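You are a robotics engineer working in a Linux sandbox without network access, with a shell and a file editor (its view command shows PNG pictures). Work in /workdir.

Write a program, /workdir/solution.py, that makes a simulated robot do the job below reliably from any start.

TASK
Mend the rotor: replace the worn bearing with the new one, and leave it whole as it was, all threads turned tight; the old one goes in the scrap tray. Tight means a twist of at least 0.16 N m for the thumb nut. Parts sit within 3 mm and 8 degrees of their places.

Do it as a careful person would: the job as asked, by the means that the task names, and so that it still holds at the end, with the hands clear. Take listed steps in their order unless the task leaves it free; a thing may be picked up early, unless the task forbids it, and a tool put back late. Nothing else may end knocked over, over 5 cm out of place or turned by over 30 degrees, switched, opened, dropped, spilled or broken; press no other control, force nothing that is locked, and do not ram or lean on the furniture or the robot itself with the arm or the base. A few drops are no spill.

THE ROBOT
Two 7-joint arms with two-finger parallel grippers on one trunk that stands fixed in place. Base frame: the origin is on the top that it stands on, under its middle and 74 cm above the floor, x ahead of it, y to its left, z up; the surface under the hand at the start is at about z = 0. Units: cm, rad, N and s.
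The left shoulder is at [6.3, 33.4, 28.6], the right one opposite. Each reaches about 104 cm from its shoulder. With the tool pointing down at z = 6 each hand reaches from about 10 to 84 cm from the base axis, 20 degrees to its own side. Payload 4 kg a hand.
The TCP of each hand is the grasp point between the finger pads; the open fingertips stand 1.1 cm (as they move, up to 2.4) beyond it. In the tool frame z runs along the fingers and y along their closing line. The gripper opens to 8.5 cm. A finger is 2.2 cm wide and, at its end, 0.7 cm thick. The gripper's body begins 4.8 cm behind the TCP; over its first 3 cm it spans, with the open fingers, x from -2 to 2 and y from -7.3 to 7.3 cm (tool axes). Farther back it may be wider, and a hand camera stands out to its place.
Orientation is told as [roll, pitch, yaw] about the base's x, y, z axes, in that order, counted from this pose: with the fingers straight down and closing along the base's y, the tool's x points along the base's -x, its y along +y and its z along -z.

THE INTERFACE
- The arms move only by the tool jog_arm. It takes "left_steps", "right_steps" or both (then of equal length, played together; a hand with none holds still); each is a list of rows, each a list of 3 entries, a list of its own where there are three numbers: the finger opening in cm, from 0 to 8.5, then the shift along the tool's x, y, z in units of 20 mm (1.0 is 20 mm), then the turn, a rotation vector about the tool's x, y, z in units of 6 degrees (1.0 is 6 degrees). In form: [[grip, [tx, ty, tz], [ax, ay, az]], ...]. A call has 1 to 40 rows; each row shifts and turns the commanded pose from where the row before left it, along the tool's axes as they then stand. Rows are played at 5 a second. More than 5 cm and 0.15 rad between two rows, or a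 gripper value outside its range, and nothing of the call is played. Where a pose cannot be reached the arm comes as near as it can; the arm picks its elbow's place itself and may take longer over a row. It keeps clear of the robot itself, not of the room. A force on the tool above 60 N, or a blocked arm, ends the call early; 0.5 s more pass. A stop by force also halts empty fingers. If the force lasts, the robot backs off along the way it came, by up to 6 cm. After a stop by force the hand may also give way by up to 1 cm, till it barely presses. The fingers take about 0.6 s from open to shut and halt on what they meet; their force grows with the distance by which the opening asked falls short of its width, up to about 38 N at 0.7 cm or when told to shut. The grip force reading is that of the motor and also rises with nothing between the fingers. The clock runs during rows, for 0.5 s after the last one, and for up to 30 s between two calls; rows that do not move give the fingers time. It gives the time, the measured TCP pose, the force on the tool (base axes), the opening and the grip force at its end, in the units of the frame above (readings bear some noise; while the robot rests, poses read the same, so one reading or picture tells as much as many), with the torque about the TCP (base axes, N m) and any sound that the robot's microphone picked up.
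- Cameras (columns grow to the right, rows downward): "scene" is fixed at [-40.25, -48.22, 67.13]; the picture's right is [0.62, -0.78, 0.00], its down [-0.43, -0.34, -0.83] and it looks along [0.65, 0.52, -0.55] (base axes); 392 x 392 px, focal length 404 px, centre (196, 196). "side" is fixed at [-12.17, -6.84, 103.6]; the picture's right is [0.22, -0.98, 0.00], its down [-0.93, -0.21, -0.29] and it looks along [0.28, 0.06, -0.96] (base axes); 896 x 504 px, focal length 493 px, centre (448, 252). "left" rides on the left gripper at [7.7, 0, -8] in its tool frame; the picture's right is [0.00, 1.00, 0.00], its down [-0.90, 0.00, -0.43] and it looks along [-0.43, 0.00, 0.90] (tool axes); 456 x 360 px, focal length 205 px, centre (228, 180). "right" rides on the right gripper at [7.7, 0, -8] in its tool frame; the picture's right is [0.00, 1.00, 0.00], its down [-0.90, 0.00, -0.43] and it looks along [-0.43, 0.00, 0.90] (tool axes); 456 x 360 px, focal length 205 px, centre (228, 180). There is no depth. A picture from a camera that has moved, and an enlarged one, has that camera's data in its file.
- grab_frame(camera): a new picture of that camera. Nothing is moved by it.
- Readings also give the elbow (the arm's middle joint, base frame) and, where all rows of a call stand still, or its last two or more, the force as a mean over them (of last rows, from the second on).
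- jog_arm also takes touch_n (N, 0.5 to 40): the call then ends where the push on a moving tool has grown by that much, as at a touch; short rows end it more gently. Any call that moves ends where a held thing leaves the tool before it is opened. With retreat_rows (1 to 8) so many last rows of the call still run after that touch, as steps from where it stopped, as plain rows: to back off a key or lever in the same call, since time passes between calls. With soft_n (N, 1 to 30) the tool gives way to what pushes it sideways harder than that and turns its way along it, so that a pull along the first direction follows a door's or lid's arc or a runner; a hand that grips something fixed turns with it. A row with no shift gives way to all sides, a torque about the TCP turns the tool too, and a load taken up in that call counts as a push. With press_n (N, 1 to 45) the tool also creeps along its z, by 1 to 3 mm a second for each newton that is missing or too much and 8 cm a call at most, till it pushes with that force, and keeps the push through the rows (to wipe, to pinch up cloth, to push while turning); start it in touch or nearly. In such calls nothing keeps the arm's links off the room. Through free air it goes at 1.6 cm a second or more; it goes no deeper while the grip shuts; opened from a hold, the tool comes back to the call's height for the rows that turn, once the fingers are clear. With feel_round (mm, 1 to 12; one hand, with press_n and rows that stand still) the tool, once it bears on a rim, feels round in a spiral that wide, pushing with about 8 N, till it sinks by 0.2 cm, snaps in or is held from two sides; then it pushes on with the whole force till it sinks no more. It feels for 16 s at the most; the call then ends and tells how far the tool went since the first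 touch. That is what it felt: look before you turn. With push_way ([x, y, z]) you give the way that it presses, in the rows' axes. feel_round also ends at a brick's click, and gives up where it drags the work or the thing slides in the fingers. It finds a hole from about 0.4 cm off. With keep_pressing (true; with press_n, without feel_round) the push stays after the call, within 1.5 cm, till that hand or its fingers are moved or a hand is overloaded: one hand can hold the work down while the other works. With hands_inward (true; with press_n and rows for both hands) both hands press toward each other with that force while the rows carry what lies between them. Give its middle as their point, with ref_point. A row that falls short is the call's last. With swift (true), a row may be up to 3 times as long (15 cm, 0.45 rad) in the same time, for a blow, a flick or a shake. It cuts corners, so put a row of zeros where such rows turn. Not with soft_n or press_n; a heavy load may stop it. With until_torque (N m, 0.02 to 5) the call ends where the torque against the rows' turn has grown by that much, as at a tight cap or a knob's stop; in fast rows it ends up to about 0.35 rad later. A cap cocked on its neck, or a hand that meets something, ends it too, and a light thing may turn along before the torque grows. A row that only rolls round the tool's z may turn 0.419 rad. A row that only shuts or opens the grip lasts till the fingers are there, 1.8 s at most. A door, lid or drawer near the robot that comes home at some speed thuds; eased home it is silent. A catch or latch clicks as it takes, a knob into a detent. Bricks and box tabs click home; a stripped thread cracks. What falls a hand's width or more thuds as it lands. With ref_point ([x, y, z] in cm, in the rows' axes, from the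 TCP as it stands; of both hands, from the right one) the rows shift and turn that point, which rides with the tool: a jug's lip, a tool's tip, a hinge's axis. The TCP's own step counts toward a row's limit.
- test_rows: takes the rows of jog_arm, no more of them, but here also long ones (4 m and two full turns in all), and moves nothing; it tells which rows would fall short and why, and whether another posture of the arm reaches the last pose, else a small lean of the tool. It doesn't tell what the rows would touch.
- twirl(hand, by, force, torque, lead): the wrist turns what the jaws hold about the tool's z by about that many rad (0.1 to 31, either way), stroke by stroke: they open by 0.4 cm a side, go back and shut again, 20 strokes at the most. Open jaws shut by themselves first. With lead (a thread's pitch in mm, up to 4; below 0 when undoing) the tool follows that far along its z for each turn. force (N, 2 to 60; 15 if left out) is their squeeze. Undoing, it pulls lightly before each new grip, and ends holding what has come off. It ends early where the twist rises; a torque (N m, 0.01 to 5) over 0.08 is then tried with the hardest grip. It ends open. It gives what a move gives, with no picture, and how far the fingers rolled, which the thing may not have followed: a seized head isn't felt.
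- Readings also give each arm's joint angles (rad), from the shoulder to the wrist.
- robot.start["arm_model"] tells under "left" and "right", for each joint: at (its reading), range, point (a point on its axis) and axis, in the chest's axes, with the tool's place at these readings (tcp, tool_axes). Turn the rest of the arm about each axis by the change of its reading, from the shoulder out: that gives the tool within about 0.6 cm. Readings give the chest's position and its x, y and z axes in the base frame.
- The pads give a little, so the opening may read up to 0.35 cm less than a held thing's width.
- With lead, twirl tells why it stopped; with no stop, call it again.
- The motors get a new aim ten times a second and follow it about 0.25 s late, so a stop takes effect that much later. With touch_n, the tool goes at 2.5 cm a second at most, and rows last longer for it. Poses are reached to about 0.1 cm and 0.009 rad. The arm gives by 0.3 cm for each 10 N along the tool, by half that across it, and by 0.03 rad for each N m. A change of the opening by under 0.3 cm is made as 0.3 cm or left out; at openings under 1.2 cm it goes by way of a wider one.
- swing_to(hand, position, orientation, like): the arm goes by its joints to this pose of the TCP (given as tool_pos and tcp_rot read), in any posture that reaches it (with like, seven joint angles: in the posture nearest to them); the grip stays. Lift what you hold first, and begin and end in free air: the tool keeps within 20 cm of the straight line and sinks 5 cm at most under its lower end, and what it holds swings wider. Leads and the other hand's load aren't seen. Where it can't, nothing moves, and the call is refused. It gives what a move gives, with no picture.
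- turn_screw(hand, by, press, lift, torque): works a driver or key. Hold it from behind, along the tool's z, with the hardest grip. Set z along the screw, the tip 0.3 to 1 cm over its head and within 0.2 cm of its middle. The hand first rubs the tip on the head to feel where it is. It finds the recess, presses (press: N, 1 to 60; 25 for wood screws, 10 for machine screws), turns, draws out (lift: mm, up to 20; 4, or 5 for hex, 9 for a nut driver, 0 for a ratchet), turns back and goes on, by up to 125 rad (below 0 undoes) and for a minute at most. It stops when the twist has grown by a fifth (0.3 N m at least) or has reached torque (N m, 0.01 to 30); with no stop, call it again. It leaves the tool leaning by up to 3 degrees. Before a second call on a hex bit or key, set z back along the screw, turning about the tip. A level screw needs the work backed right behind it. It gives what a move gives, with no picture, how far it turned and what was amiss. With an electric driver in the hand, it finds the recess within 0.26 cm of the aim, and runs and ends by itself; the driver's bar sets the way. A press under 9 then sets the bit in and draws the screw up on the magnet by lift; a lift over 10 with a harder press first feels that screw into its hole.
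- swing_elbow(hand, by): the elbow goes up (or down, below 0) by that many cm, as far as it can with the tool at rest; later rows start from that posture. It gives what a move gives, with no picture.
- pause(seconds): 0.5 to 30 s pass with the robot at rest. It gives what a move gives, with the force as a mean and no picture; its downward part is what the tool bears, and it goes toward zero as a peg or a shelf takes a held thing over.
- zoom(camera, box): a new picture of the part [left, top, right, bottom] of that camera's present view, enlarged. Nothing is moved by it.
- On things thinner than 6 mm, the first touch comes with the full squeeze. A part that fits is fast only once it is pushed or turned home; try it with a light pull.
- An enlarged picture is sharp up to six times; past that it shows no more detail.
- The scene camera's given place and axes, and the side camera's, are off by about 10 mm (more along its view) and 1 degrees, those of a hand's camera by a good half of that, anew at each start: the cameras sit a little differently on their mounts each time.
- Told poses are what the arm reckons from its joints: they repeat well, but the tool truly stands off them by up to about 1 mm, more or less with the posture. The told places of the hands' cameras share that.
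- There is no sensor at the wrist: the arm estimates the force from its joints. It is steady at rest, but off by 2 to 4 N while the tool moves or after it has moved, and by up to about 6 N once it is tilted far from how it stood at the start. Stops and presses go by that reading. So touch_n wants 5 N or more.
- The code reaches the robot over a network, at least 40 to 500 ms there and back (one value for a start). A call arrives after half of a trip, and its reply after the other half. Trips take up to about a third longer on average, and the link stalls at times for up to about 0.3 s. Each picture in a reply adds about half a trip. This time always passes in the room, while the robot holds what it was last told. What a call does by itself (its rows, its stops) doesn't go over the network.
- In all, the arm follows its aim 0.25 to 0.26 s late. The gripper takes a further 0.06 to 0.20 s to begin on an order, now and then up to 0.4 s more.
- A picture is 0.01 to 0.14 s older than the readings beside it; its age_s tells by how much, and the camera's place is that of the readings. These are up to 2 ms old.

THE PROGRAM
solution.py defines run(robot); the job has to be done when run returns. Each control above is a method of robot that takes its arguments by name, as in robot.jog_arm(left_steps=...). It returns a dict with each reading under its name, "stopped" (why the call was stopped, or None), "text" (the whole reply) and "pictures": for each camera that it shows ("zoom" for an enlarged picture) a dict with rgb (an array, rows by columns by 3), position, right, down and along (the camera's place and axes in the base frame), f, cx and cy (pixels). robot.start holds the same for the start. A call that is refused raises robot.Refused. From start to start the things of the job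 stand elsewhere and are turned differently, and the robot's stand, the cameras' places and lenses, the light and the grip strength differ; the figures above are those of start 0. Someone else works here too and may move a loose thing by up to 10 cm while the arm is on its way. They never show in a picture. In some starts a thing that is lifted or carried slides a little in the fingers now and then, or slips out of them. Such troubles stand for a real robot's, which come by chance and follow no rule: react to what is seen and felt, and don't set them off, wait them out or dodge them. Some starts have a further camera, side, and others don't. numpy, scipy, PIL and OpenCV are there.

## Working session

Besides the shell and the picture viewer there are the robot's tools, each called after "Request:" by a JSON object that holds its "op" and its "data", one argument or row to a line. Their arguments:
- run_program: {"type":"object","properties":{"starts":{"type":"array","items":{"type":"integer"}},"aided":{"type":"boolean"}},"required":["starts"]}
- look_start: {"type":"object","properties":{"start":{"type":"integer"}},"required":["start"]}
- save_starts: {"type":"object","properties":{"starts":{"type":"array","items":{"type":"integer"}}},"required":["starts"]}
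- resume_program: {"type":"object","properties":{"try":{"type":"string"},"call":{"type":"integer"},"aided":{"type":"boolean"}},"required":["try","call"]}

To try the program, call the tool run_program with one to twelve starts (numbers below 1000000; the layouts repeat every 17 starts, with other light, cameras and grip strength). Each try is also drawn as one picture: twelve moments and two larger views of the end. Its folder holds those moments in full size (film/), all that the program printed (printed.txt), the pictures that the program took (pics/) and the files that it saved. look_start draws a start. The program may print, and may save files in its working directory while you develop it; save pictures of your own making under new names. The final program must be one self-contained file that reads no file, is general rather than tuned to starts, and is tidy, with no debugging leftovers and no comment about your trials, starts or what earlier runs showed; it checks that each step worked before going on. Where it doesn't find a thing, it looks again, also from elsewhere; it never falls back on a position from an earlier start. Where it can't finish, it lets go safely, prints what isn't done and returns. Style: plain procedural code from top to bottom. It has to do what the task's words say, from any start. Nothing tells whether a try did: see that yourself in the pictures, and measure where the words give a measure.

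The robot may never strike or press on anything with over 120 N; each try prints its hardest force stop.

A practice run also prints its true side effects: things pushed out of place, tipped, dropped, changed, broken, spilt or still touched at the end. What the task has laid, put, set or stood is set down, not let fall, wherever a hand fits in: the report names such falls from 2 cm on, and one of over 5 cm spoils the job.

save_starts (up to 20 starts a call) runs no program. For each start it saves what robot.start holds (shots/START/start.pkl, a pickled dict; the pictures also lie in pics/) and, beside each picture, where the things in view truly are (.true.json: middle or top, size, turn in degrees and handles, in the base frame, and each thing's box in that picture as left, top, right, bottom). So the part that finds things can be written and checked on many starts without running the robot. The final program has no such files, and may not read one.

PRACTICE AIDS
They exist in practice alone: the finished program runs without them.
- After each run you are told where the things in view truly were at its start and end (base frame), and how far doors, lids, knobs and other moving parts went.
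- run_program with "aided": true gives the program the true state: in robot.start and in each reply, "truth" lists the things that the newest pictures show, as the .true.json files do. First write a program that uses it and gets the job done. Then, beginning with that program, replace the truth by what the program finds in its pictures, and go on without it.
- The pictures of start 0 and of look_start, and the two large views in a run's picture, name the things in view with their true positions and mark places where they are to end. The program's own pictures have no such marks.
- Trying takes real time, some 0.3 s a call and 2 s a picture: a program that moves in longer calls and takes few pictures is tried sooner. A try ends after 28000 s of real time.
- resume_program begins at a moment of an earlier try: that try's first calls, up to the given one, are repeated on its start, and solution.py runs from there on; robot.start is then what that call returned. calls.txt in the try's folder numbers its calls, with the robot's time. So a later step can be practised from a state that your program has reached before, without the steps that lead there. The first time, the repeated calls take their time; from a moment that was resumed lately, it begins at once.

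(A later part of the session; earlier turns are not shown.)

```bash
cd /workdir && cat dev/tail.py && cat dev/lg.sh && cat dev/ed.py && cat dev/mk.sh && cat build.sh
```

```text
# ======== DEV ONLY ========
import time as _t, pickle as _pk, traceback as _tb
np.set_printoptions(precision=2, suppress=True, linewidth=200)
_S = SimpleNamespace(depth=0, truth={}, t0=_t.time(), n=0, job=None, clock=0)
_F = open('log.txt', 'w')
def _log(*a): print(f'{_S.clock:6.1f} #{_S.n:<4d}' + '  ' * _S.depth, *a, flush=True, file=_F)
def _short(v):
    if isinstance(v, SimpleNamespace):
        if hasattr(v, 'rgb'): return f'<view {v.camera}>'
        if hasattr(v, 'skew'): return f'<hold {v.name} t{v.tilt} a{v.along} s{v.skew}>'
        if hasattr(v, 'face'): return f'<place {v.face} {v.yaw:.1f}>'
    if isinstance(v, np.ndarray) and v.size > 6: return f'<{v.shape}>'
    if isinstance(v, list) and v and isinstance(v[0], tuple): return f'[{len(v)}]'
    if isinstance(v, list): return '[' + ','.join(_short(x) for x in v[:3]) + ']'
    if isinstance(v, tuple): return '(' + ','.join(_short(x) for x in v[:3]) + ')'
    if isinstance(v, float): return f'{v:.2f}'
    if callable(v): return v.__name__
    return str(v)
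def _true(name):
    t = _S.truth.get(name)
    return '' if not t else f"TRUE {t.get('centre', t.get('top'))} yaw {t['yaw']} tilt {t.get('tilt')}"
def _wrap(name, enter=False, extra=None):
    f = globals()[name]
    def g(job, *a, **k):
        _S.job = job
        txt = name + '(' + ', '.join(_short(x) for x in a) + ''.join(f', {x}={_short(y)}' for x, y in k.items()) + ')'
        if enter: _log(txt)
        _S.depth += 1
        try: r = f(job, *a, **k)
        finally: _S.depth -= 1
        if not enter or extra or r is not None: _log(('  end ' + name if enter else txt), '->', _short(r), extra(job, r, *a) if extra else '')
        return r
    g.__name__ = name; globals()[name] = g
def _state(job, *a):
    return f"p={reading(job,'tool_pos')} F={reading(job,'contact_force')} M={reading(job,'moment')} w={reading(job,'width')} g={reading(job,'grasp_force')} " + (_true(job.held.name) if job.held else '')
def _fit(j, s):
    nut = at_height(j.spindle, SPINDLE_TOP)
    return f'S={j.spindle[:2]} ' + ' '.join(str(np.round(100 * (back_project(j, v, p, SPINDLE_TOP) - nut)[:2]).astype(int)) for v, p in s) if len(s) > 7 else ''
def _dump(job, *a):
    d = {k: v for k, v in vars(job).items() if k not in ('robot', 'reply')}
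    d['reply'] = {k: v for k, v in job.reply.items() if k != 'pictures'}; d['truth'] = _S.truth
    _pk.dump(d, open('job.pkl', 'wb')); return ''
for _n in 'carry take pick locate find_again undo_nut start_nut tighten_nut check_rotor stand_aside scrap lay_aside mount'.split(): _wrap(_n, True)
_wrap('survey', True, lambda j, r: f"S={j.spindle} {_true(NUT)} fault={j.mount_fault[j.hand]*[1,1,1,100,100,100]} rinse {j.seats[RINSE].yaw} {_true(RINSE)} wash {j.seats[WASH].yaw} {_true(WASH)}" + _dump(j))
_wrap('update_map', False, _dump); _wrap('slide_on', True); _wrap('centre_over_spindle', False, _state); _wrap('plan', True, _dump)
_wrap('hand_cost'); _wrap('change_hands', True); _wrap('choose_hold'); _wrap('fit_camera', False, lambda j, r, s: _fit(j, s)); _wrap('feel_table'); _wrap('nut_is_free', False, _state)
_wrap('choose_strokes', False, lambda j, r: f'{_short(j.holds[NUT])} {np.array(j.stroke)}')
_wrap('choose_spot', False, lambda j, r, h, *a: _short(j.spots.get(h.name)))
_wrap('find_face', False, lambda j, r, v, n, *a: _true(n)); _wrap('arm_yaw', False, lambda j, r, v, n, *a: _true(n))
_wrap('tray_outline', False, lambda j, r, *a: _true(TRAY))
_wrap('lower', False, _state); _wrap('grip', False, _state); _wrap('turn_hand', False, lambda j, r, *a: (_state(j) if j.held else '') + (f" q={reading(j,'joint angles')}" if j.holds[NUT].tilt else ''))
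_wrap('let_go', False, lambda j, r: f"Mz={reading(j,'moment')[2]} " + ' '.join(f'{n}: {_true(n)}' for n, p in list(j.places.items())[-1:]))
_wrap('approach', False, lambda j, r, *a: f"q={reading(j,'joint angles')}")
class _Robot:
    def __init__(s, robot): s._r = robot; s.start = robot.start; s.Refused = robot.Refused; s._note(robot.start)
    def _note(s, r):
        _S.clock = r.get('clock', _S.clock)
        for t in r.get('truth', []) or []: _S.truth[t['name']] = t
    def __getattr__(s, name):
        def call(**k):
            try: r = getattr(s._r, name)(**k)
            except s.Refused as e: _log('   REFUSED', name, str(e)[:200]); raise
            _S.n += 1; s._note(r)
            ex = [l[:170] for l in r['text'].split('\n') if l and not l.startswith(('left_', 'right_', 'chest', 'clock', 'right joints', 'left joints', 'truth'))]
            if name == 'test_rows':
                if 'every row is in reach' not in r['text']: _log('   test:', r['text'][r['text'].find('('):][:110].replace('\n', ' '))
            elif name == 'swing_to':
                j = _S.job; h = j.hand
                _log('   elbow', j.reply[h + '_elbow'], '->', r[h + '_elbow'], 'dp', np.subtract(r[h + '_tool_pos'], j.pos), 'dt', round(r['clock'] - j.reply['clock'], 1), np.array(j.reply[h + '_joint angles']), np.array(r[h + '_joint angles']), ex[:1])
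            elif name in ('jog_arm', 'swing_to'):
                ex = [l for l in ex if 'as much as was asked' not in l and not l.startswith(('hardest press', 'stops so far'))]
                if ex: _log('   !!', name, ex)
            return r
        return call
_run = run
def run(robot):
    try: _run(_Robot(robot))
    except Exception: print(_tb.format_exc())
    _log('END real', round(_t.time() - _S.t0), 'cpu', round(_t.process_time()))
    for n in list(PARTS) + [TRAY]: _log(n, _true(n))
#!/bin/bash
# lg.sh RUN from to width
f=/workdir/runs/$1/log.txt
awk -v a=${2:-0} -v b=${3:-99999} '$1+0>=a && $1+0<=b' $f | sed -e 's/  \+/ /g; s/\[ /[/g; s/<hold /</g; s/TRUE/T/g; s/thumb nut/nut/g; s/rinse arm/rinse/g; s/wash arm/wash/g; s/slide ring/ring/g; s/ bearing//g; s/<view [a-z]*>, //; s/<(24,)>/all/; s/ tilt 0//; s/\. \]/]/g; s/the commanded pose is now the measured one//; s/-> None //' | cut -c1-${4:-190}
def sub(path, old, new, count=1):
    s=open(path).read()
    assert s.count(old)>=1, (path, old)
    assert count!=1 or s.count(old)==1, ('multi', old)
    open(path,'w').write(s.replace(old,new))
def func(path, name, new):
    s=open(path).read()
    i=s.index(f'def {name}('); j=s.find('\n\n\n',i)
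    if j<0: j=len(s)-1
    open(path,'w').write(s[:i]+new.strip('\n')+s[j:])
A,B,C,D=[f'/workdir/src/{n}.py' for n in ('a_head','b_see','c_plan','d_job')]
T='/workdir/dev/tail.py'
#!/bin/bash
# mk.sh RUN...   (PATCH=file to inject)
cd /workdir; one(){ r=$1; mkdir -p runs/mock_${r#*_}; o=$(python3 dev/mock.py $r $PATCH 2>&1 | cut -c1-260); echo "== $r
$o
$(grep "choose_spot\|feel_t\|choose_str" runs/mock_${r#*_}/log.txt | cut -c14-190 | sed 's/(\([a-z ]*\).*) ->/(\1)/; s/choose_//; s/None//; s/<place//; s/spot//' | tr -s ' '| tr '\n' ';')
$(grep "choose_hold" runs/mock_${r#*_}/log.txt | sed 's/.*-> <hold//' | awk '!s[$0]++' | grep -v "t0 a0" | tr -d '\n') $(grep END runs/mock_${r#*_}/log.txt)"; }
export -f one; printf '%s\n' "$@" | xargs -P2 -I{} bash -c 'one {}'
#!/bin/bash
cd /workdir; cat src/a_head.py src/b_see.py src/c_plan.py src/d_job.py > main.py
if [ "$1" = final ]; then cp main.py solution.py; else cat main.py dev/tail.py "$@" > solution.py; fi
python3 -m pyflakes main.py 2>/dev/null; python3 -c "import ast;ast.parse(open('solution.py').read())"; wc -l main.py
```

```bash
cd /workdir && wc -l runs/017_start54/log.txt && cat runs/017_start54/printed.txt | head -50 && grep -v "^ *[0-9.]* *\(move\|shift\)" runs/017_start54/log.txt | cut -c1-150 | head -300
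```

```text
840 runs/017_start54/log.txt
The rinse arm has slipped from the fingers.
The rotor is mended and the worn bearing lies in the scrap tray.
   0.0 #0    hand_cost(left) -> 78.66 
   0.0 #0    hand_cost(right) -> 129.00 
   0.0 #0    change_hands(left)
   0.0 #0      stand_aside()
  10.1 #3           elbow [5.49, -33.91, 70.69] -> [-2.39, -48.99, 66.59] dp [-14.13 -26.89   8.99] dt 2.7 [ 0.36 -0.01 -0.68  0.58 -0.05  1.26 -2.56]
  10.1 #3    survey()
  18.6 #10     find_face(<view left>, thumb nut, [  9.88 -25.12  13.9 ], 1.50) -> [  9.93 -25.13  13.9 ] 
  18.6 #10     fit_camera([1]) -> None 
  25.5 #16     find_face(<view left>, thumb nut, [  9.93 -25.13  13.9 ], 1.50) -> [ 10.66 -25.44  13.9 ] 
  25.5 #16     fit_camera([2]) -> None 
  33.1 #22     find_face(<view left>, thumb nut, [ 10.43 -24.94  13.9 ], 1.50) -> [ 10.43 -24.77  13.9 ] 
  33.1 #22     fit_camera([3]) -> None 
  33.1 #22     update_map() -> None 
  33.1 #22     approach(<hold thumb nut t0 a0 s0>, [ 10.4 -24.9  16.9], [34.12 19.12 49.12  4.12 64.12], [rotor], 0) -> None q=[ 1.74  0.5   0.4   1.0
  33.1 #22     approach(<hold thumb nut t-30 a0 s0>, [ 10.4 -24.9  16.9], [34.12 19.12 49.12  4.12 64.12], [rotor], 0) -> None q=[ 1.74  0.5   0.4   1
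  33.1 #22     approach(<hold thumb nut t-40 a0 s0>, [ 10.4 -24.9  16.9], [34.12 19.12 49.12  4.12 64.12], [rotor], 0) -> None q=[ 1.74  0.5   0.4   1
  33.1 #22     approach(<hold thumb nut t0 a0 s0>, [ 10.4 -24.9  16.9], [ -85.88 -100.88  -70.88 -115.88  -55.88], [rotor], 0) -> None q=[ 1.74  0.5  
  40.6 #26     approach(<hold thumb nut t-30 a0 s0>, [ 10.4 -24.9  16.9], [ -85.88 -100.88  -70.88 -115.88  -55.88], [rotor], 0) -> -55.88 q=[ 1.9   0
  40.6 #27     find_face(<view left>, thumb nut, [ 10.4 -24.9  13.9], 1.00) -> [ 10.43 -24.96  13.9 ] 
  40.6 #27     fit_camera([4]) -> None 
  42.5 #28     approach(<hold thumb nut t-30 a0 s0>, [ 12.64 -28.22  14.3 ], -55.88, [rotor], 0) -> None q=[ 1.9   0.5   0.33  1.75  0.32  0.51 -0.91]
  42.5 #28     approach(<hold thumb nut t0 a0 s0>, [ 10.4  -24.91  16.9 ], [-205.88 -220.88 -190.88 -235.88 -175.88], [rotor], 0) -> None q=[ 1.9   0.
  48.8 #31          elbow [26.5, 18.1, 62.18] -> [15.8, 14.39, 65.01] dp [-0.02 -0.    0.04] dt 3.8 [ 0.66  0.66 -0.77  1.67  0.49  0.5   0.05] [ 1.11
  53.6 #33          elbow [24.29, 7.61, 56.69] -> [19.59, 5.6, 57.5] dp [ 0.02 -0.07  0.03] dt 1.9 [ 0.96  0.85 -0.42  1.13 -0.22  1.27  1.75] [ 1.13 
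  55.6 #35     approach(<hold thumb nut t-30 a0 s0>, [ 10.4  -24.91  16.9 ], [-205.88 -220.88 -190.88 -235.88 -175.88], [rotor], 0) -> -175.88 q=[ 1.1
  55.6 #36     find_face(<view left>, thumb nut, [ 10.4  -24.91  13.9 ], 1.00) -> [ 10.42 -24.93  13.9 ] 
  55.6 #36     fit_camera([5]) -> None 
  60.1 #40     approach(<hold thumb nut t-30 a0 s0>, [ 10.4  -24.91  14.3 ], -175.88, [rotor], 0) -> -175.88 q=[ 1.18  0.87 -0.09  1.15 -0.45  1.3   1
  60.1 #41     find_face(<view left>, thumb nut, [ 10.4  -24.92  13.9 ], 1.00) -> [ 10.4  -24.93  13.9 ] 
  60.1 #41     fit_camera([6]) -> None 
  60.1 #41     arm_yaw([<view left>,<view left>,<view left>], rinse arm, [ 10.4  -24.92  12.1 ]) -> -20.00 
  60.1 #41     arm_yaw([<view left>,<view left>,<view left>], wash arm, [ 10.4  -24.92   7.3 ]) -> -45.50 
  60.1 #41     end survey -> None S=[ 10.4  -24.92   0.  ]  fault=[ 0.31  0.43 -0.17 -0.22  0.07  0.64] rinse -20.0  wash -45.5 
  60.1 #41   plan()
  60.1 #41     locate(new bearing, [[ 32.84 -32.67   1.2 ],[ 33.02 -32.86   1.2 ],[ 32.74 -32.88   1.2 ]])
  70.1 #46          elbow [8.09, 13.72, 65.9] -> [13.99, 16.48, 66.4] dp [ 0.02 -0.02  0.05] dt 2.4 [ 1.5   0.47  0.51  1.61 -0.45  0.71  0.45] [ 1.15
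  71.1 #48       find_face(<view left>, new bearing, [ 32.84 -32.67   1.2 ], 13) -> [ 33.11 -32.8    1.2 ] 
  71.1 #48     locate(scrap tray, [[18.65 -9.71  2.6 ],[16.4  -9.92  2.6 ],[ 16.92 -10.15   2.6 ]])
  78.2 #51          elbow [-5.21, 12.59, 63.59] -> [5.22, 12.51, 65.29] dp [ 0.08  0.   -0.06] dt 3.1 [ 2.1   0.58  0.78  1.45 -0.22  1.24 -1.42] [ 1.
  81.6 #54       tray_outline(<view left>, [18.65 -9.71  2.6 ]) -> <place [16.85 -9.91  2.6 ] 177.0> 
  81.6 #54     update_map() -> None 
  81.6 #55       approach(<hold wash arm t-18 a3.6 s0>, [ 10.4  -24.92   7.3 ], [-45.5], [rotor]) -> -45.50 q=[ 1.47  0.43  0.21  1.53 -0.09  1.19 -2.
  81.6 #55     choose_hold(wash arm, <place [ 10.4  -24.92   7.3 ] -45.5>, [rotor]) -> <hold wash arm t-18 a3.6 s0> 
  81.6 #56            test: (row 12: the arm would meet the robot's body; short by 2.1 cm and 0.0 rad; no clear posture reaches the last p
  81.6 #57            test: (row 12: the arm would meet the robot's body; short by 2.1 cm and 0.0 rad; no clear posture reaches the last p
  81.6 #58            test: (row 12: the arm would meet the robot's body; short by 3.2 cm and 0.0 rad; no clear posture reaches the last p
  81.6 #58       approach(<hold rinse arm t-30 a0 s202>, [ 10.4  -24.92  12.1 ], [182.], [rotor]) -> None q=[ 1.47  0.43  0.21  1.53 -0.09  1.19 -2.36
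  88.2 #63       approach(<hold rinse arm t-30 a0 s202>, [ 10.4  -24.92  12.1 ], [182.], [rotor]) -> 182.00 q=[ 1.5   0.5  -0.07  1.28  0.04  1.36 -1.
  88.2 #63     choose_hold(rinse arm, <place [ 10.4  -24.92  12.1 ] -20.0>, [rotor]) -> <hold rinse arm t-30 a0 s202> 
  88.2 #64       approach(<hold slide ring t-40 a0 s0>, [ 10.4  -24.92  10.1 ], <(24,)>, [rotor]) -> 240.00 q=[ 1.5   0.5  -0.07  1.28  0.04  1.36 -1.
  88.2 #64     choose_hold(slide ring, <place [ 10.4  -24.92  10.1 ] 0.0>, [rotor]) -> <hold slide ring t-40 a0 s0> 
  88.2 #65       approach(<hold spacer t-40 a0 s0>, [ 10.4  -24.92   9.3 ], <(24,)>, [rotor]) -> 240.00 q=[ 1.5   0.5  -0.07  1.28  0.04  1.36 -1.57]
  88.2 #65     choose_hold(spacer, <place [ 10.4  -24.92   9.3 ] 0.0>, [rotor]) -> <hold spacer t-40 a0 s0> 
  88.2 #66       approach(<hold worn bearing t-40 a0 s0>, [ 10.4  -24.92   4.7 ], <(24,)>, [rotor]) -> 240.00 q=[ 1.5   0.5  -0.07  1.28  0.04  1.36 -
  88.2 #66     choose_hold(worn bearing, <place [ 10.4  -24.92   4.7 ] 0.0>, [rotor]) -> <hold worn bearing t-40 a0 s0> 
  88.2 #67       approach(<hold new bearing t-40 a0 s0>, [ 10.4  -24.92   4.7 ], <(24,)>, [rotor]) -> 240.00 q=[ 1.5   0.5  -0.07  1.28  0.04  1.36 -1
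  88.2 #67     choose_hold(new bearing, <place [ 10.4  -24.92   4.7 ] 0.0>, [rotor]) -> <hold new bearing t-40 a0 s0> 
  88.2 #68       approach(<hold thumb nut t-30 a0 s0>, [ 10.4  -24.92  13.9 ], [-175.66 -155.66], [rotor]) -> -175.66 q=[ 1.5   0.5  -0.07  1.28  0.04
  88.2 #70          test: (row 16: the arm would meet the robot's body; short by 0.0 cm and 0.052 rad; no clear posture reaches the last
  88.2 #72       approach(<hold thumb nut t-40 a0 s0>, [ 10.4  -24.92  13.9 ], [-165.66 -145.66 -125.66], [rotor]) -> -125.66 q=[ 1.5   0.5  -0.07  1.
  88.2 #74          test: (row 18: the arm would meet the robot's body; short by 0.1 cm and 0.07 rad; no clear posture reaches the last 
  88.2 #76     choose_strokes() -> None <hold thumb nut t-40 a0 s0> [-175.66 -105.66]
  98.9 #79       approach(<hold wash arm t-18 a3.6 s0>, [ 10.4  -24.92   7.3 ], [-45.5], [rotor], 99) -> -45.50 q=[ 1.57  0.54 -0.16  1.56  0.43  0.89
  98.9 #80       approach(<hold wash arm t-18 a3.6 s0>, [ 38.4  -26.92   2.6 ], [330.], [wash arm]) -> 330.00 q=[ 1.57  0.54 -0.16  1.56  0.43  0.89 -
  98.9 #80       feel_table([ 44.87 -24.5    2.6 ]) -> None 
 102.5 #83       approach(<hold wash arm t-18 a3.6 s0>, [ 10.4  -24.92   7.3 ], [-45.5], [rotor], 99) -> -45.50 q=[ 1.57  0.54 -0.16  1.57  0.43  0.89
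 102.5 #84       approach(<hold wash arm t-18 a3.6 s0>, [ 42.4  -32.92   2.6 ], [315.], [wash arm]) -> 315.00 q=[ 1.57  0.54 -0.16  1.57  0.43  0.89 -
 102.5 #84       feel_table([ 48.87 -30.5    2.6 ]) -> None 
 105.9 #87       approach(<hold wash arm t-18 a3.6 s0>, [ 10.4  -24.92   7.3 ], [-45.5], [rotor], 99) -> -45.50 q=[ 1.57  0.54 -0.16  1.56  0.43  0.89
 105.9 #88       approach(<hold wash arm t-18 a3.6 s0>, [ 42.4  -40.92   2.6 ], [285.], [wash arm]) -> 285.00 q=[ 1.57  0.54 -0.16  1.56  0.43  0.89 -
 105.9 #88       feel_table([ 48.78 -43.56   2.6 ]) -> None 
 109.4 #91       approach(<hold wash arm t-18 a3.6 s0>, [ 10.4  -24.92   7.3 ], [-45.5], [rotor], 99) -> -45.50 q=[ 1.58  0.55 -0.16  1.55  0.43  0.9 
 109.4 #92       approach(<hold wash arm t-18 a3.6 s0>, [18.4  15.08  2.6 ], [60.], [wash arm]) -> 60.00 q=[ 1.58  0.55 -0.16  1.55  0.43  0.9  -1.16]
 109.4 #92       feel_table([24.87 17.5   2.6 ]) -> None 
 112.9 #95       approach(<hold wash arm t-18 a3.6 s0>, [ 10.4  -24.92   7.3 ], [-45.5], [rotor], 99) -> -45.50 q=[ 1.57  0.54 -0.16  1.56  0.43  0.89
 112.9 #96       approach(<hold wash arm t-18 a3.6 s0>, [ 30.4  -44.92   2.6 ], [285.], [wash arm]) -> 285.00 q=[ 1.57  0.54 -0.16  1.56  0.43  0.89 -
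 112.9 #96       feel_table([ 31.09 -51.79   2.6 ]) -> None 
 116.3 #99       approach(<hold wash arm t-18 a3.6 s0>, [ 10.4  -24.92   7.3 ], [-45.5], [rotor], 99) -> -45.50 q=[ 1.57  0.54 -0.16  1.57  0.43  0.89
 116.3 #100      approach(<hold wash arm t-18 a3.6 s0>, [ 4.4  15.08  2.6 ], [150.], [wash arm]) -> 150.00 q=[ 1.57  0.54 -0.16  1.57  0.43  0.89 -1.1
 116.3 #100    choose_spot(<hold wash arm t-18 a3.6 s0>) -> True <place [ 4.4  15.08  2.6 ] 150.0>
 123.5 #103           elbow [24.79, 16.69, 62.59] -> [14.31, 13.78, 65.09] dp [ 0.03 -0.04 -0.01] dt 3.1 [ 0.74  0.64 -0.76  1.61  0.53  0.7  -0.1 ] [
 128.7 #105           elbow [26.38, 8.98, 56.51] -> [19.8, 6.09, 57.9] dp [ 0.01 -0.05 -0.03] dt 2.4 [ 0.89  0.85 -0.52  1.14 -0.12  1.24  1.64] [ 1.1
 130.9 #107      approach(<hold rinse arm t-30 a0 s202>, [ 10.4  -24.92  12.1 ], [182.], [rotor], 99) -> 182.00 q=[ 1.19  0.84 -0.07  1.07 -0.45  1.41
 130.9 #108      approach(<hold rinse arm t-30 a0 s202>, [ 42.4  -36.92   2.  ], [307.], [rinse arm]) -> 307.00 q=[ 1.19  0.84 -0.07  1.07 -0.45  1.41
 141.4 #112             elbow [17.3, -3.4, 46.41] -> [23.19, 0.2, 48.69] dp [ 0.04 -0.03  0.03] dt 3.5 [ 1.29  1.12  0.81  0.59 -0.66  1.06 -0.11] [ 1
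 143.1 #113        approach(<hold slide ring t-30 a0 s0>, [ 48.13 -39.29   0.8 ], <(24,)>, [thumb nut,rinse arm,slide ring], 2.00) -> 315.00 q=[ 1.11 
 147.6 #115        lower(2.65) -> -0.06 p=[ 47.66 -38.9    2.59] F=[-0.6 -1.2  1.8] M=[-0.04 -0.17  0.17] w=0.0 g=20.5 
 149.8 #116      feel_table([ 48.13 -39.29   2.  ]) -> True 
 155.1 #119           elbow [28.31, 10.9, 56.6] -> [21.4, 7.5, 58.31] dp [ 0.01 -0.05  0.04] dt 2.6 [ 0.8   0.85 -0.53  1.16  0.13  0.76  0.54] [ 1.04
 159.9 #121           elbow [23.4, 6.4, 56.18] -> [18.9, 4.81, 57.11] dp [ 0.06  0.03 -0.07] dt 1.8 [ 1.01  0.86 -0.39  1.09 -0.23  1.3   1.76] [ 1.16
 162.0 #123      approach(<hold rinse arm t-30 a0 s202>, [ 10.4  -24.92  12.1 ], [182.], [rotor], 99) -> 182.00 q=[ 1.19  0.84 -0.09  1.06 -0.44  1.41
 162.0 #124      approach(<hold rinse arm t-30 a0 s202>, [ 42.4  -36.92   2.  ], [307.], [rinse arm]) -> 307.00 q=[ 1.19  0.84 -0.09  1.06 -0.44  1.41
 162.0 #124    choose_spot(<hold rinse arm t-30 a0 s202>) -> True <place [ 42.4  -36.92   2.  ] 105.0>
 167.4 #127      approach(<hold thumb nut t-40 a0 s0>, [ 10.4  -24.92  13.9 ], <(24,)>, [rotor], 99) -> 225.00 q=[ 1.08  0.59 -0.12  1.69 -0.88  0.79 
 167.4 #128      approach(<hold thumb nut t-40 a0 s0>, [ 30.4  -16.92   1.7 ], <(24,)>, [thumb nut]) -> 0.00 q=[ 1.08  0.59 -0.12  1.69 -0.88  0.79  1
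 167.4 #128    choose_spot(<hold thumb nut t-40 a0 s0>) -> True <place [ 30.4  -16.92   1.7 ] 0.0>
 170.9 #131      approach(<hold slide ring t-40 a0 s0>, [ 10.4  -24.92  10.1 ], <(24,)>, [rotor], 99) -> 225.00 q=[ 1.08  0.59 -0.12  1.69 -0.88  0.79
 170.9 #132      approach(<hold slide ring t-40 a0 s0>, [ 36.4  -42.92   0.8 ], <(24,)>, [slide ring]) -> 315.00 q=[ 1.08  0.59 -0.12  1.69 -0.88  0.7
 170.9 #132      feel_table([ 36.08 -49.41   0.8 ]) -> None 
 174.2 #135      approach(<hold slide ring t-40 a0 s0>, [ 10.4  -24.92  10.1 ], <(24,)>, [rotor], 99) -> 225.00 q=[ 1.08  0.59 -0.12  1.69 -0.88  0.78
 174.2 #136      approach(<hold slide ring t-40 a0 s0>, [ 32.4  -46.92   0.8 ], <(24,)>, [slide ring]) -> 270.00 q=[ 1.08  0.59 -0.12  1.69 -0.88  0.7
 174.2 #136      feel_table([ 32.08 -53.41   0.8 ]) -> None 
 177.6 #139      approach(<hold slide ring t-40 a0 s0>, [ 10.4  -24.92  10.1 ], <(24,)>, [rotor], 99) -> 225.00 q=[ 1.08  0.59 -0.12  1.68 -0.88  0.79
 177.6 #140      approach(<hold slide ring t-40 a0 s0>, [ 28.4  -50.92   0.8 ], <(24,)>, [slide ring]) -> 270.00 q=[ 1.08  0.59 -0.12  1.68 -0.88  0.7
 177.6 #140      feel_table([ 28.08 -57.41   0.8 ]) -> None 
 181.0 #143      approach(<hold slide ring t-40 a0 s0>, [ 10.4  -24.92  10.1 ], <(24,)>, [rotor], 99) -> 225.00 q=[ 1.08  0.59 -0.12  1.68 -0.88  0.79
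 181.0 #144      approach(<hold slide ring t-40 a0 s0>, [ 22.4  -52.92   0.8 ], <(24,)>, [slide ring]) -> 270.00 q=[ 1.08  0.59 -0.12  1.68 -0.88  0.7
 181.0 #144      feel_table([ 22.08 -59.41   0.8 ]) -> None 
 184.3 #147      approach(<hold slide ring t-40 a0 s0>, [ 10.4  -24.92  10.1 ], <(24,)>, [rotor], 99) -> 225.00 q=[ 1.08  0.59 -0.12  1.69 -0.88  0.79
 184.3 #148      approach(<hold slide ring t-40 a0 s0>, [18.4   1.08  0.8 ], <(24,)>, [slide ring]) -> 45.00 q=[ 1.08  0.59 -0.12  1.69 -0.88  0.79  1
 184.3 #148    choose_spot(<hold slide ring t-40 a0 s0>) -> True <place [18.4   1.08  0.8 ] 0.0>
 187.9 #151      approach(<hold spacer t-40 a0 s0>, [ 10.4  -24.92   9.3 ], <(24,)>, [rotor], 99) -> 225.00 q=[ 1.09  0.59 -0.09  1.68 -0.87  0.8   1.
 187.9 #152      approach(<hold spacer t-40 a0 s0>, [ 36.4  -42.92   2.  ], <(24,)>, [spacer]) -> 315.00 q=[ 1.09  0.59 -0.09  1.68 -0.87  0.8   1.8 ]
 187.9 #152      feel_table([ 36.11 -48.76   2.  ]) -> None 
 191.3 #155      approach(<hold spacer t-40 a0 s0>, [ 10.4  -24.92   9.3 ], <(24,)>, [rotor], 99) -> 225.00 q=[ 1.09  0.59 -0.1   1.69 -0.89  0.79  1.
 191.3 #156      approach(<hold spacer t-40 a0 s0>, [ 34.4  -20.92   2.  ], <(24,)>, [spacer]) -> 345.00 q=[ 1.09  0.59 -0.1   1.69 -0.89  0.79  1.82]
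 191.3 #156    choose_spot(<hold spacer t-40 a0 s0>) -> True <place [ 34.4  -20.92   2.  ] 0.0>
 191.3 #156    end plan -> None 
 191.3 #156  carry(thumb nut, lay_aside)
 191.3 #156    take(thumb nut)
 191.3 #156      undo_nut()
 194.9 #159        approach(<hold thumb nut t-40 a0 s0>, [ 10.4  -24.92  13.9 ], -140.66, [rotor], 2.00) -> -140.66 q=[ 1.05  0.67 -0.14  1.65 -0.86  
 196.9 #160        turn_hand([ 10.4  -24.92  15.9 ], -140.66, -175.66) -> -175.66  q=[ 1.08  0.93 -0.15  1.09 -0.55  1.4   2.05]
 200.3 #162        grip(<hold thumb nut t-40 a0 s0>) -> True p=[ 11.33 -24.83  15.05] F=[0.7 1.  1.2] M=[ 0.13 -0.03 -0.03] w=3.33 g=35.6 
 203.3 #163        turn_hand([ 10.4  -24.92  13.9 ], -175.66, -105.66) -> -105.66 p=[ 10.67 -24.01  15.07] F=[0.  1.5 1.6] M=[ 0.04  0.01 -0.24] w=3.3
 205.8 #165        nut_is_free() -> False p=[ 10.67 -24.02  15.07] F=[0.4 3.4 1.7] M=[ 0.18  0.05 -0.27] w=3.33 g=35.5 
 207.6 #166        let_go() -> None Mz=-0.15 scrap tray: 
 210.6 #167        turn_hand([ 10.4  -24.92  13.93], -105.66, -175.66) -> -175.66  q=[ 1.05  0.95 -0.22  1.11 -0.5   1.34  2.04]
< truncated lines 132-174 >
...=35.6 
 317.4 #222        let_go() -> None Mz=-0.02 scrap tray: 
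 320.2 #223        turn_hand([ 10.4  -24.92  14.19], -105.66, -175.66) -> -175.66  q=[ 0.85  1.04 -0.71  1.11 -0.09  1.25  1.8 ]
 321.4 #224        grip(<hold thumb nut t-40 a0 s0>) -> True p=[ 11.15 -24.84  15.32] F=[-0.2  3.5  2.4] M=[-0.04 -0.2  -0.03] w=3.39 g=35.4 
 324.3 #225        turn_hand([ 10.4  -24.92  14.19], -175.66, -105.66) -> -105.66 p=[ 10.59 -24.14  15.35] F=[-1.2  0.4  0.7] M=[ 0.14 -0.14 -0.09] w=
 326.7 #227        nut_is_free() -> False p=[ 10.59 -24.15  15.35] F=[0.3 2.8 0.7] M=[ 0.23 -0.22 -0.08] w=3.39 g=35.4 
 329.0 #228        let_go() -> None Mz=-0.07 scrap tray: 
 331.8 #229        turn_hand([ 10.4  -24.92  14.22], -105.66, -175.66) -> -175.66  q=[ 0.84  1.05 -0.74  1.11 -0.06  1.25  1.78]
 333.1 #230        grip(<hold thumb nut t-40 a0 s0>) -> True p=[ 11.16 -24.82  15.37] F=[0.  2.7 2.3] M=[ 0.1  -0.22 -0.06] w=3.36 g=35.5 
 335.9 #231        turn_hand([ 10.4  -24.92  14.22], -175.66, -105.66) -> -105.66 p=[ 10.62 -24.14  15.37] F=[0.3 1.1 1.4] M=[ 0.31 -0.21  0.07] w=3.3
 338.3 #233        nut_is_free() -> False p=[ 10.61 -24.15  15.37] F=[1.9 2.5 0.8] M=[ 0.42 -0.25  0.05] w=3.36 g=36.0 
 340.0 #234        let_go() -> None Mz=0.11 scrap tray: 
 342.8 #235        turn_hand([ 10.4  -24.92  14.25], -105.66, -175.66) -> -175.66  q=[ 0.83  1.07 -0.79  1.11 -0.    1.25  1.74]
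 344.2 #236        grip(<hold thumb nut t-40 a0 s0>) -> True p=[ 11.17 -24.82  15.37] F=[0.7 4.4 2.8] M=[ 0.29 -0.21  0.07] w=3.33 g=36.1 
 347.1 #237        turn_hand([ 10.4  -24.92  14.25], -175.66, -105.66) -> -105.66 p=[ 10.65 -24.12  15.38] F=[0.9 0.1 0.2] M=[ 0.1  -0.15  0.14] w=3.2
 349.6 #239        nut_is_free() -> False p=[ 10.65 -24.12  15.38] F=[1.7 1.5 0. ] M=[ 0.15 -0.23  0.2 ] w=3.27 g=35.6 
 351.4 #240        let_go() -> None Mz=0.26 scrap tray: 
 354.3 #241        turn_hand([ 10.4  -24.92  14.28], -105.66, -175.66) -> -175.66  q=[ 0.81  1.08 -0.83  1.1   0.03  1.25  1.73]
 356.4 #242        grip(<hold thumb nut t-40 a0 s0>) -> True p=[ 11.16 -24.82  15.37] F=[1.9 3.7 2.5] M=[0.13 0.04 0.02] w=3.39 g=35.8 
 359.2 #243        turn_hand([ 10.4  -24.92  14.28], -175.66, -105.66) -> -105.66 p=[ 10.63 -24.13  15.37] F=[1.7 1.2 2.3] M=[ 0.21 -0.19 -0.08] w=3.3
 361.7 #245        nut_is_free() -> False p=[ 10.62 -24.13  15.37] F=[2.1 1.3 1. ] M=[ 0.28 -0.3  -0.07] w=3.39 g=36.0 
 362.9 #246        let_go() -> None Mz=-0.04 scrap tray: 
 365.7 #247        turn_hand([ 10.4  -24.92  14.31], -105.66, -175.66) -> -175.66  q=[ 0.81  1.08 -0.84  1.1   0.03  1.26  1.72]
 367.6 #248        grip(<hold thumb nut t-40 a0 s0>) -> True p=[ 11.13 -24.83  15.37] F=[-0.9  5.6  2.5] M=[-0.07 -0.32 -0.04] w=3.33 g=35.6 
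 370.5 #249        turn_hand([ 10.4  -24.92  14.31], -175.66, -105.66) -> -105.66 p=[ 10.59 -24.15  15.41] F=[ 0.3 -0.5  1.3] M=[ 0.34 -0.33  0.03] w=
 372.9 #251        nut_is_free() -> False p=[ 10.58 -24.16  15.41] F=[1.5 1.7 0.9] M=[ 0.49 -0.43 -0.01] w=3.33 g=35.4 
 375.0 #252        let_go() -> None Mz=0.04 scrap tray: 
 377.8 #253        turn_hand([ 10.4  -24.92  14.34], -105.66, -175.66) -> -175.66  q=[ 0.8   1.1  -0.89  1.1   0.08  1.26  1.69]
 379.7 #254        grip(<hold thumb nut t-40 a0 s0>) -> True p=[ 11.21 -24.83  15.38] F=[1.  4.3 2.7] M=[ 0.23 -0.29  0.12] w=3.36 g=36.0 
 382.6 #255        turn_hand([ 10.4  -24.92  14.34], -175.66, -105.66) -> -105.66 p=[ 10.64 -24.09  15.38] F=[-0.3  3.2  2.4] M=[ 0.21 -0.29  0.05] w=
 385.0 #257        nut_is_free() -> False p=[ 10.63 -24.09  15.38] F=[0.  3.9 0.6] M=[ 0.26 -0.3   0.06] w=3.36 g=35.6 
 386.7 #258        let_go() -> None Mz=0.1 scrap tray: 
 389.6 #259        turn_hand([ 10.4  -24.92  14.37], -105.66, -175.66) -> -175.66  q=[ 0.79  1.12 -0.94  1.1   0.13  1.26  1.66]
 391.0 #260        grip(<hold thumb nut t-40 a0 s0>) -> True p=[ 11.18 -24.84  15.47] F=[1.  4.4 2.9] M=[ 0.19 -0.33  0.  ] w=3.39 g=35.9 
 393.9 #261        turn_hand([ 10.4  -24.92  14.37], -175.66, -105.66) -> -105.66 p=[ 10.61 -24.12  15.48] F=[1.  1.7 1.6] M=[ 0.07 -0.03 -0.07] w=3.3
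 397.8 #264        nut_is_free() -> False p=[ 10.61 -24.13  15.48] F=[1.8 3.  0.5] M=[ 0.3  -0.07 -0.01] w=3.39 g=35.4 
 399.6 #265        let_go() -> None Mz=-0.04 scrap tray: 
 402.4 #266        turn_hand([ 10.4  -24.92  14.4 ], -105.66, -175.66) -> -175.66  q=[ 0.77  1.14 -0.99  1.1   0.17  1.26  1.64]
 404.4 #267        grip(<hold thumb nut t-40 a0 s0>) -> True p=[ 11.19 -24.84  15.48] F=[0.5 3.7 3.6] M=[ 0.16 -0.42 -0.07] w=3.27 g=36.4 
 407.2 #268        turn_hand([ 10.4  -24.92  14.4 ], -175.66, -105.66) -> -105.66 p=[ 10.62 -24.1   15.51] F=[0.9 1.3 0.6] M=[-0.09 -0.2   0.09] w=3.2
 411.1 #271        nut_is_free() -> False p=[ 10.62 -24.11  15.52] F=[1.4 5.5 0. ] M=[-0.21 -0.1   0.14] w=3.27 g=35.8 
 412.9 #272        let_go() -> None Mz=0.11 scrap tray: 
 415.8 #273        turn_hand([ 10.4  -24.92  14.43], -105.66, -175.66) -> -175.66  q=[ 0.77  1.16 -1.02  1.08  0.21  1.29  1.61]
 417.7 #274        grip(<hold thumb nut t-40 a0 s0>) -> True p=[ 11.21 -24.85  15.52] F=[0.9 3.8 3.1] M=[ 0.16 -0.16  0.19] w=3.36 g=36.2 
 420.5 #275        turn_hand([ 10.4  -24.92  14.43], -175.66, -105.66) -> -105.66 p=[ 10.62 -24.14  15.54] F=[1.2 3.2 2. ] M=[-0.01 -0.36 -0.1 ] w=3.3
 424.4 #278        nut_is_free() -> False p=[ 10.61 -24.15  15.55] F=[1.4 1.2 0.4] M=[ 0.21 -0.46 -0.03] w=3.36 g=35.6 
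 426.2 #279        let_go() -> None Mz=0.05 scrap tray: 
 429.1 #280        turn_hand([ 10.4  -24.92  14.45], -105.66, -175.66) -> -175.66  q=[ 0.76  1.17 -1.06  1.09  0.25  1.29  1.59]
 430.8 #281        grip(<hold thumb nut t-40 a0 s0>) -> True p=[ 11.14 -24.85  15.58] F=[-0.5  2.9  2.4] M=[ 0.09 -0.2   0.16] w=3.36 g=36.1 
 433.6 #282        turn_hand([ 10.4  -24.92  14.45], -175.66, -105.66) -> -105.66 p=[ 10.62 -24.21  15.59] F=[-0.3  0.9  0.3] M=[ 0.   -0.17 -0.12] w=
 436.1 #284        nut_is_free() -> False p=[ 10.62 -24.22  15.59] F=[2.  1.6 0.2] M=[ 0.1  -0.04 -0.14] w=3.36 g=36.0 
 438.3 #285        let_go() -> None Mz=-0.17 scrap tray: 
 441.3 #286        turn_hand([ 10.4  -24.92  14.48], -105.66, -175.66) -> -175.66  q=[ 0.75  1.18 -1.09  1.09  0.27  1.29  1.56]
 442.7 #287        grip(<hold thumb nut t-40 a0 s0>) -> True p=[ 11.15 -24.85  15.56] F=[0.4 2.  3.1] M=[ 0.17 -0.35 -0.03] w=3.27 g=35.3 
 445.6 #288        turn_hand([ 10.4  -24.92  14.48], -175.66, -105.66) -> -105.66 p=[ 10.63 -24.18  15.6 ] F=[0.9 2.8 2.2] M=[-0.08 -0.28  0.06] w=3.2
 449.3 #291        nut_is_free() -> False p=[ 10.62 -24.18  15.6 ] F=[1.8 2.8 1.2] M=[ 0.06 -0.35  0.04] w=3.27 g=36.1 
 451.4 #292        let_go() -> None Mz=0.01 scrap tray: 
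 454.4 #293        turn_hand([ 10.4  -24.92  14.51], -105.66, -175.66) -> -175.66  q=[ 0.74  1.2  -1.12  1.09  0.3   1.3   1.54]
 455.8 #294        grip(<hold thumb nut t-40 a0 s0>) -> True p=[ 11.2  -24.85  15.62] F=[-0.3  2.7  2.6] M=[ 0.24 -0.28  0.1 ] w=3.39 g=35.6 
 458.8 #295        turn_hand([ 10.4  -24.92  14.51], -175.66, -105.66) -> -105.66 p=[ 10.62 -24.17  15.64] F=[0.  1.6 0.5] M=[ 0.18 -0.36  0.01] w=3.3
 461.2 #297        nut_is_free() -> False p=[ 10.62 -24.18  15.64] F=[1.  3.5 0.5] M=[ 0.3  -0.36  0.05] w=3.36 g=35.6 
 463.3 #298        let_go() -> None Mz=0.08 scrap tray: 
 466.1 #299        turn_hand([ 10.4  -24.92  14.54], -105.66, -175.66) -> -175.66  q=[ 0.74  1.2  -1.15  1.1   0.33  1.29  1.53]
 467.6 #300        grip(<hold thumb nut t-40 a0 s0>) -> True p=[ 11.12 -24.84  15.63] F=[0.1 1.9 2.2] M=[ 0.16 -0.24 -0.12] w=3.36 g=36.0 
 470.4 #301        turn_hand([ 10.4  -24.92  14.54], -175.66, -105.66) -> -105.66 p=[ 10.61 -24.22  15.66] F=[-0.4  1.6  0.9] M=[ 0.06 -0.23  0.05] w=
 472.8 #303        nut_is_free() -> False p=[ 10.61 -24.22  15.66] F=[1.  2.2 0.1] M=[ 0.17 -0.24  0.02] w=3.36 g=36.4 
 474.9 #304        let_go() -> None Mz=-0.11 scrap tray: 
 477.9 #305        turn_hand([ 10.4  -24.92  14.57], -105.66, -175.66) -> -175.66  q=[ 0.73  1.22 -1.18  1.09  0.35  1.31  1.51]
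 479.1 #306        grip(<hold thumb nut t-40 a0 s0>) -> True p=[ 11.12 -24.84  15.67] F=[0.  3.1 1.7] M=[ 0.09 -0.03  0.09] w=3.27 g=36.2 
 481.9 #307        turn_hand([ 10.4  -24.92  14.57], -175.66, -105.66) -> -105.66 p=[ 10.61 -24.23  15.71] F=[-0.8  1.3  0.4] M=[ 0.17 -0.1   0.1 ] w=
 484.4 #309        nut_is_free() -> False p=[ 10.61 -24.24  15.72] F=[0.6 3.  0.3] M=[ 0.21 -0.09  0.15] w=3.27 g=36.4 
 486.6 #310        let_go() -> None Mz=0.2 scrap tray: 
 489.4 #311        turn_hand([ 10.4  -24.92  14.6 ], -105.66, -175.66) -> -175.66  q=[ 0.73  1.23 -1.2   1.09  0.38  1.31  1.5 ]
 491.4 #312        grip(<hold thumb nut t-40 a0 s0>) -> True p=[ 11.09 -24.85  15.68] F=[0.5 3.8 2.7] M=[-0.08 -0.31  0.01] w=3.39 g=36.1 
 494.2 #313        turn_hand([ 10.4  -24.92  14.6 ], -175.66, -105.66) -> -105.66 p=[ 10.61 -24.24  15.7 ] F=[-1.1  1.5  1.8] M=[ 0.1  -0.58  0.06] w=
 496.6 #315        nut_is_free() -> False p=[ 10.61 -24.24  15.7 ] F=[0.2 3.4 1.7] M=[ 0.29 -0.56  0.06] w=3.39 g=35.8 
 498.9 #316        let_go() -> None Mz=0.17 scrap tray: 
 501.7 #317        turn_hand([ 10.4  -24.92  14.63], -105.66, -175.66) -> -175.66  q=[ 0.73  1.24 -1.22  1.09  0.4   1.32  1.49]
 503.1 #318        grip(<hold thumb nut t-40 a0 s0>) -> True p=[ 11.08 -24.85  15.7 ] F=[0.2 6.2 2.7] M=[ 0.09 -0.17  0.05] w=3.36 g=35.9 
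 506.2 #319        turn_hand([ 10.4  -24.92  14.63], -175.66, -105.66) -> -105.66 p=[ 10.59 -24.27  15.72] F=[-1.1  1.4  1.2] M=[ 0.18 -0.31  0.13] w=
 508.6 #321        nut_is_free() -> False p=[ 10.59 -24.28  15.72] F=[0.3 3.6 1.2] M=[ 0.23 -0.44  0.13] w=3.36 g=36.0 
 510.7 #322        let_go() -> None Mz=-0.05 scrap tray: 
 513.5 #323        turn_hand([ 10.4  -24.92  14.66], -105.66, -175.66) -> -175.66  q=[ 0.73  1.25 -1.24  1.07  0.42  1.33  1.48]
 515.5 #324        grip(<hold thumb nut t-40 a0 s0>) -> True p=[ 11.14 -24.85  15.73] F=[1.4 4.2 2.5] M=[ 0.45 -0.13 -0.05] w=3.33 g=35.4 
 518.4 #325        turn_hand([ 10.4  -24.92  14.66], -175.66, -105.66) -> -105.66 p=[ 10.61 -24.2   15.73] F=[0.2 1.1 1.6] M=[ 0.08 -0.24 -0.07] w=3.3
 520.9 #327        nut_is_free() -> False p=[ 10.6  -24.2   15.73] F=[1.4 2.9 1.3] M=[ 0.08 -0.32 -0.02] w=3.33 g=35.7 
 523.5 #328        let_go() -> None Mz=0.18 scrap tray: 
 526.4 #329        turn_hand([ 10.4  -24.92  14.69], -105.66, -175.66) -> -175.66  q=[ 0.73  1.25 -1.25  1.08  0.43  1.33  1.46]
 527.8 #330        grip(<hold thumb nut t-40 a0 s0>) -> True p=[ 11.17 -24.87  15.75] F=[0.7 4.9 2.8] M=[ 0.22 -0.09  0.09] w=3.39 g=35.5 
 530.6 #331        turn_hand([ 10.4  -24.92  14.69], -175.66, -105.66) -> -105.66 p=[ 10.61 -24.18  15.77] F=[1.2 2.2 1.5] M=[ 0.05 -0.01 -0.07] w=3.3
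 533.1 #333        nut_is_free() -> False p=[ 10.61 -24.19  15.77] F=[2.3 2.9 0.6] M=[ 0.18 -0.02 -0.08] w=3.39 g=35.5 
 535.2 #334        let_go() -> None Mz=0.09 scrap tray: 
 538.1 #335        turn_hand([ 10.4  -24.92  14.72], -105.66, -175.66) -> -175.66  q=[ 0.72  1.26 -1.27  1.08  0.45  1.33  1.46]
 539.5 #336        grip(<hold thumb nut t-40 a0 s0>) -> True p=[ 11.1  -24.85  15.73] F=[-0.5  4.5  1.2] M=[ 0.18 -0.06 -0.06] w=3.27 g=35.6 
 542.4 #337        turn_hand([ 10.4  -24.92  14.72], -175.66, -105.66) -> -105.66 p=[ 10.6  -24.21  15.76] F=[0.1 1.7 0.2] M=[ 0.04 -0.12 -0.21] w=3.2
 544.8 #339        nut_is_free() -> False p=[ 10.6  -24.22  15.76] F=[1.5 2.8 0.3] M=[ 0.1  -0.08 -0.19] w=3.27 g=36.0 
 546.9 #340        let_go() -> None Mz=0.01 scrap tray: 
 549.7 #341        turn_hand([ 10.4  -24.92  14.75], -105.66, -175.66) -> -175.66  q=[ 0.72  1.27 -1.3   1.08  0.48  1.34  1.44]
 551.1 #342        grip(<hold thumb nut t-40 a0 s0>) -> True p=[ 11.15 -24.87  15.81] F=[1.9 3.8 2.4] M=[ 0.32 -0.2  -0.19] w=3.36 g=35.3 
 554.1 #343        turn_hand([ 10.4  -24.92  14.75], -175.66, -105.66) -> -105.66 p=[ 10.61 -24.24  15.8 ] F=[1.  1.4 2.6] M=[ 0.25 -0.1  -0.07] w=3.3
 558.0 #346        nut_is_free() -> False p=[ 10.61 -24.24  15.81] F=[ 3.3 -0.9 -2.1] M=[ 0.25 -0.06 -0.15] w=3.36 g=36.1 
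 559.2 #347        let_go() -> None Mz=0.05 scrap tray: 
 562.2 #348        turn_hand([ 10.4  -24.92  14.78], -105.66, -175.66) -> -175.66  q=[ 0.72  1.29 -1.33  1.08  0.51  1.36  1.42]
 564.1 #349        grip(<hold thumb nut t-40 a0 s0>) -> True p=[ 11.12 -24.87  15.89] F=[0.6 2.9 3.2] M=[ 0.23 -0.32 -0.03] w=3.39 g=35.6 
 567.7 #350        turn_hand([ 10.4  -24.92  14.78], -175.66, -105.66) -> -105.66 p=[ 10.58 -24.21  15.91] F=[ 2.4 -1.   1.7] M=[ 0.17 -0.21 -0.18] w=
 570.7 #352        nut_is_free() -> True p=[ 10.41 -24.19  17.04] F=[-1.  -0.7  0.1] M=[ 0.01 -0.13  0.14] w=3.39 g=36.4 
 570.7 #352        end undo_nut -> True 
 570.7 #352    lay_aside()
 576.8 #356           elbow [18.7, 13.88, 63.89] -> [11.01, 12.59, 65.11] dp [-0.05  0.07  0.02] dt 2.3 [ 1.01  0.58 -0.52  1.57  0.2   0.78  0.3 ] [ 
 582.6 #358           elbow [6.7, 11.4, 64.7] -> [12.7, 13.51, 65.3] dp [-0.03  0.   -0.02] dt 2.2 [ 1.57  0.53  0.45  1.6  -0.17  0.81 -0.29] [ 1.27 
 587.3 #360           elbow [-0.48, 6.99, 60.99] -> [8.32, 8.0, 62.31] dp [ 0.07 -0.04  0.03] dt 2.4 [ 1.84  0.68  0.56  1.6   0.47  0.86 -1.7 ] [ 1.5
 588.7 #361      approach(<hold thumb nut t-40 a0 s0>, [ 30.4  -16.92   1.7 ], <(24,)>, [thumb nut], 3.30) -> 0.00 q=[ 1.55  0.87  0.09  1.66  0.94  0
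 593.1 #363      lower(2.78) -> -0.01 p=[ 29.64 -17.02   2.77] F=[-2.  -1.   0.8] M=[-0.07 -0.19  0.22] w=3.39 g=35.8 
 594.3 #364      let_go() -> None Mz=0.23 thumb nut: 
 596.5 #365      end lay_aside -> True 
 596.5 #365  carry(rinse arm, lay_aside)
 596.5 #365    take(rinse arm)
 596.5 #365      pick(rinse arm)
 596.5 #366          approach(<hold rinse arm t-30 a0 s202>, [ 10.4  -24.92  12.1 ], [182.], [rotor]) -> 182.00 q=[ 1.52  0.64  0.04  1.58  0.81  1.02
 596.5 #366        choose_hold(rinse arm, <place [ 10.4  -24.92  12.1 ] -20.0>, [rotor]) -> <hold rinse arm t-30 a0 s202> 
 603.6 #369             elbow [14.91, 20.49, 67.79] -> [8.91, 19.99, 68.5] dp [ 0.04 -0.07 -0.01] dt 2.4 [ 1.    0.38 -0.57  1.86  0.34  0.83 -0.55] [
 608.7 #371             elbow [15.43, 14.81, 65.31] -> [8.69, 14.39, 66.2] dp [ 0.05 -0.04 -0.04] dt 2.2 [ 1.13  0.52 -0.47  1.65  0.03  0.88  0.95] [
 611.6 #373        approach(<hold rinse arm t-30 a0 s202>, [ 10.4  -24.92  12.1 ], [182.], [rotor], 3.20) -> 182.00 q=[ 1.13  0.89 -0.21  1.1  -0.36  
 611.6 #374        arm_yaw([<view left>], rinse arm, [ 10.4  -24.92  12.1 ], -20.00, 12) -> -20.00 
 616.9 #377        grip(<hold rinse arm t-30 a0 s202>) -> True p=[ 11.12 -24.93  13.07] F=[ 0.1 -0.7  1.9] M=[ 0.18 -0.22  0.23] w=3.36 g=35.7 
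 618.7 #378        end pick -> True 
 618.7 #378    lay_aside()
 628.5 #382           elbow [13.49, -0.09, 53.5] -> [20.49, 3.6, 54.91] dp [ 0.07 -0.02  0.02] dt 3.1 [ 1.37  0.93  0.58  0.98 -0.5   0.82  0.07] [ 1.
 630.7 #383      approach(<hold rinse arm t-30 a0 s202>, [ 42.4  -36.92   2.  ], [307.], [rinse arm], 3.30) -> 307.00 q=[ 1.15  1.04  0.04  1.09  0.15
 635.3 #385      lower(3.01) -> 0.01 p=[ 42.09 -36.43   3.02] F=[-0.9 -1.3  1.4] M=[-0.01 -0.27  0.21] w=3.27 g=35.7 
```

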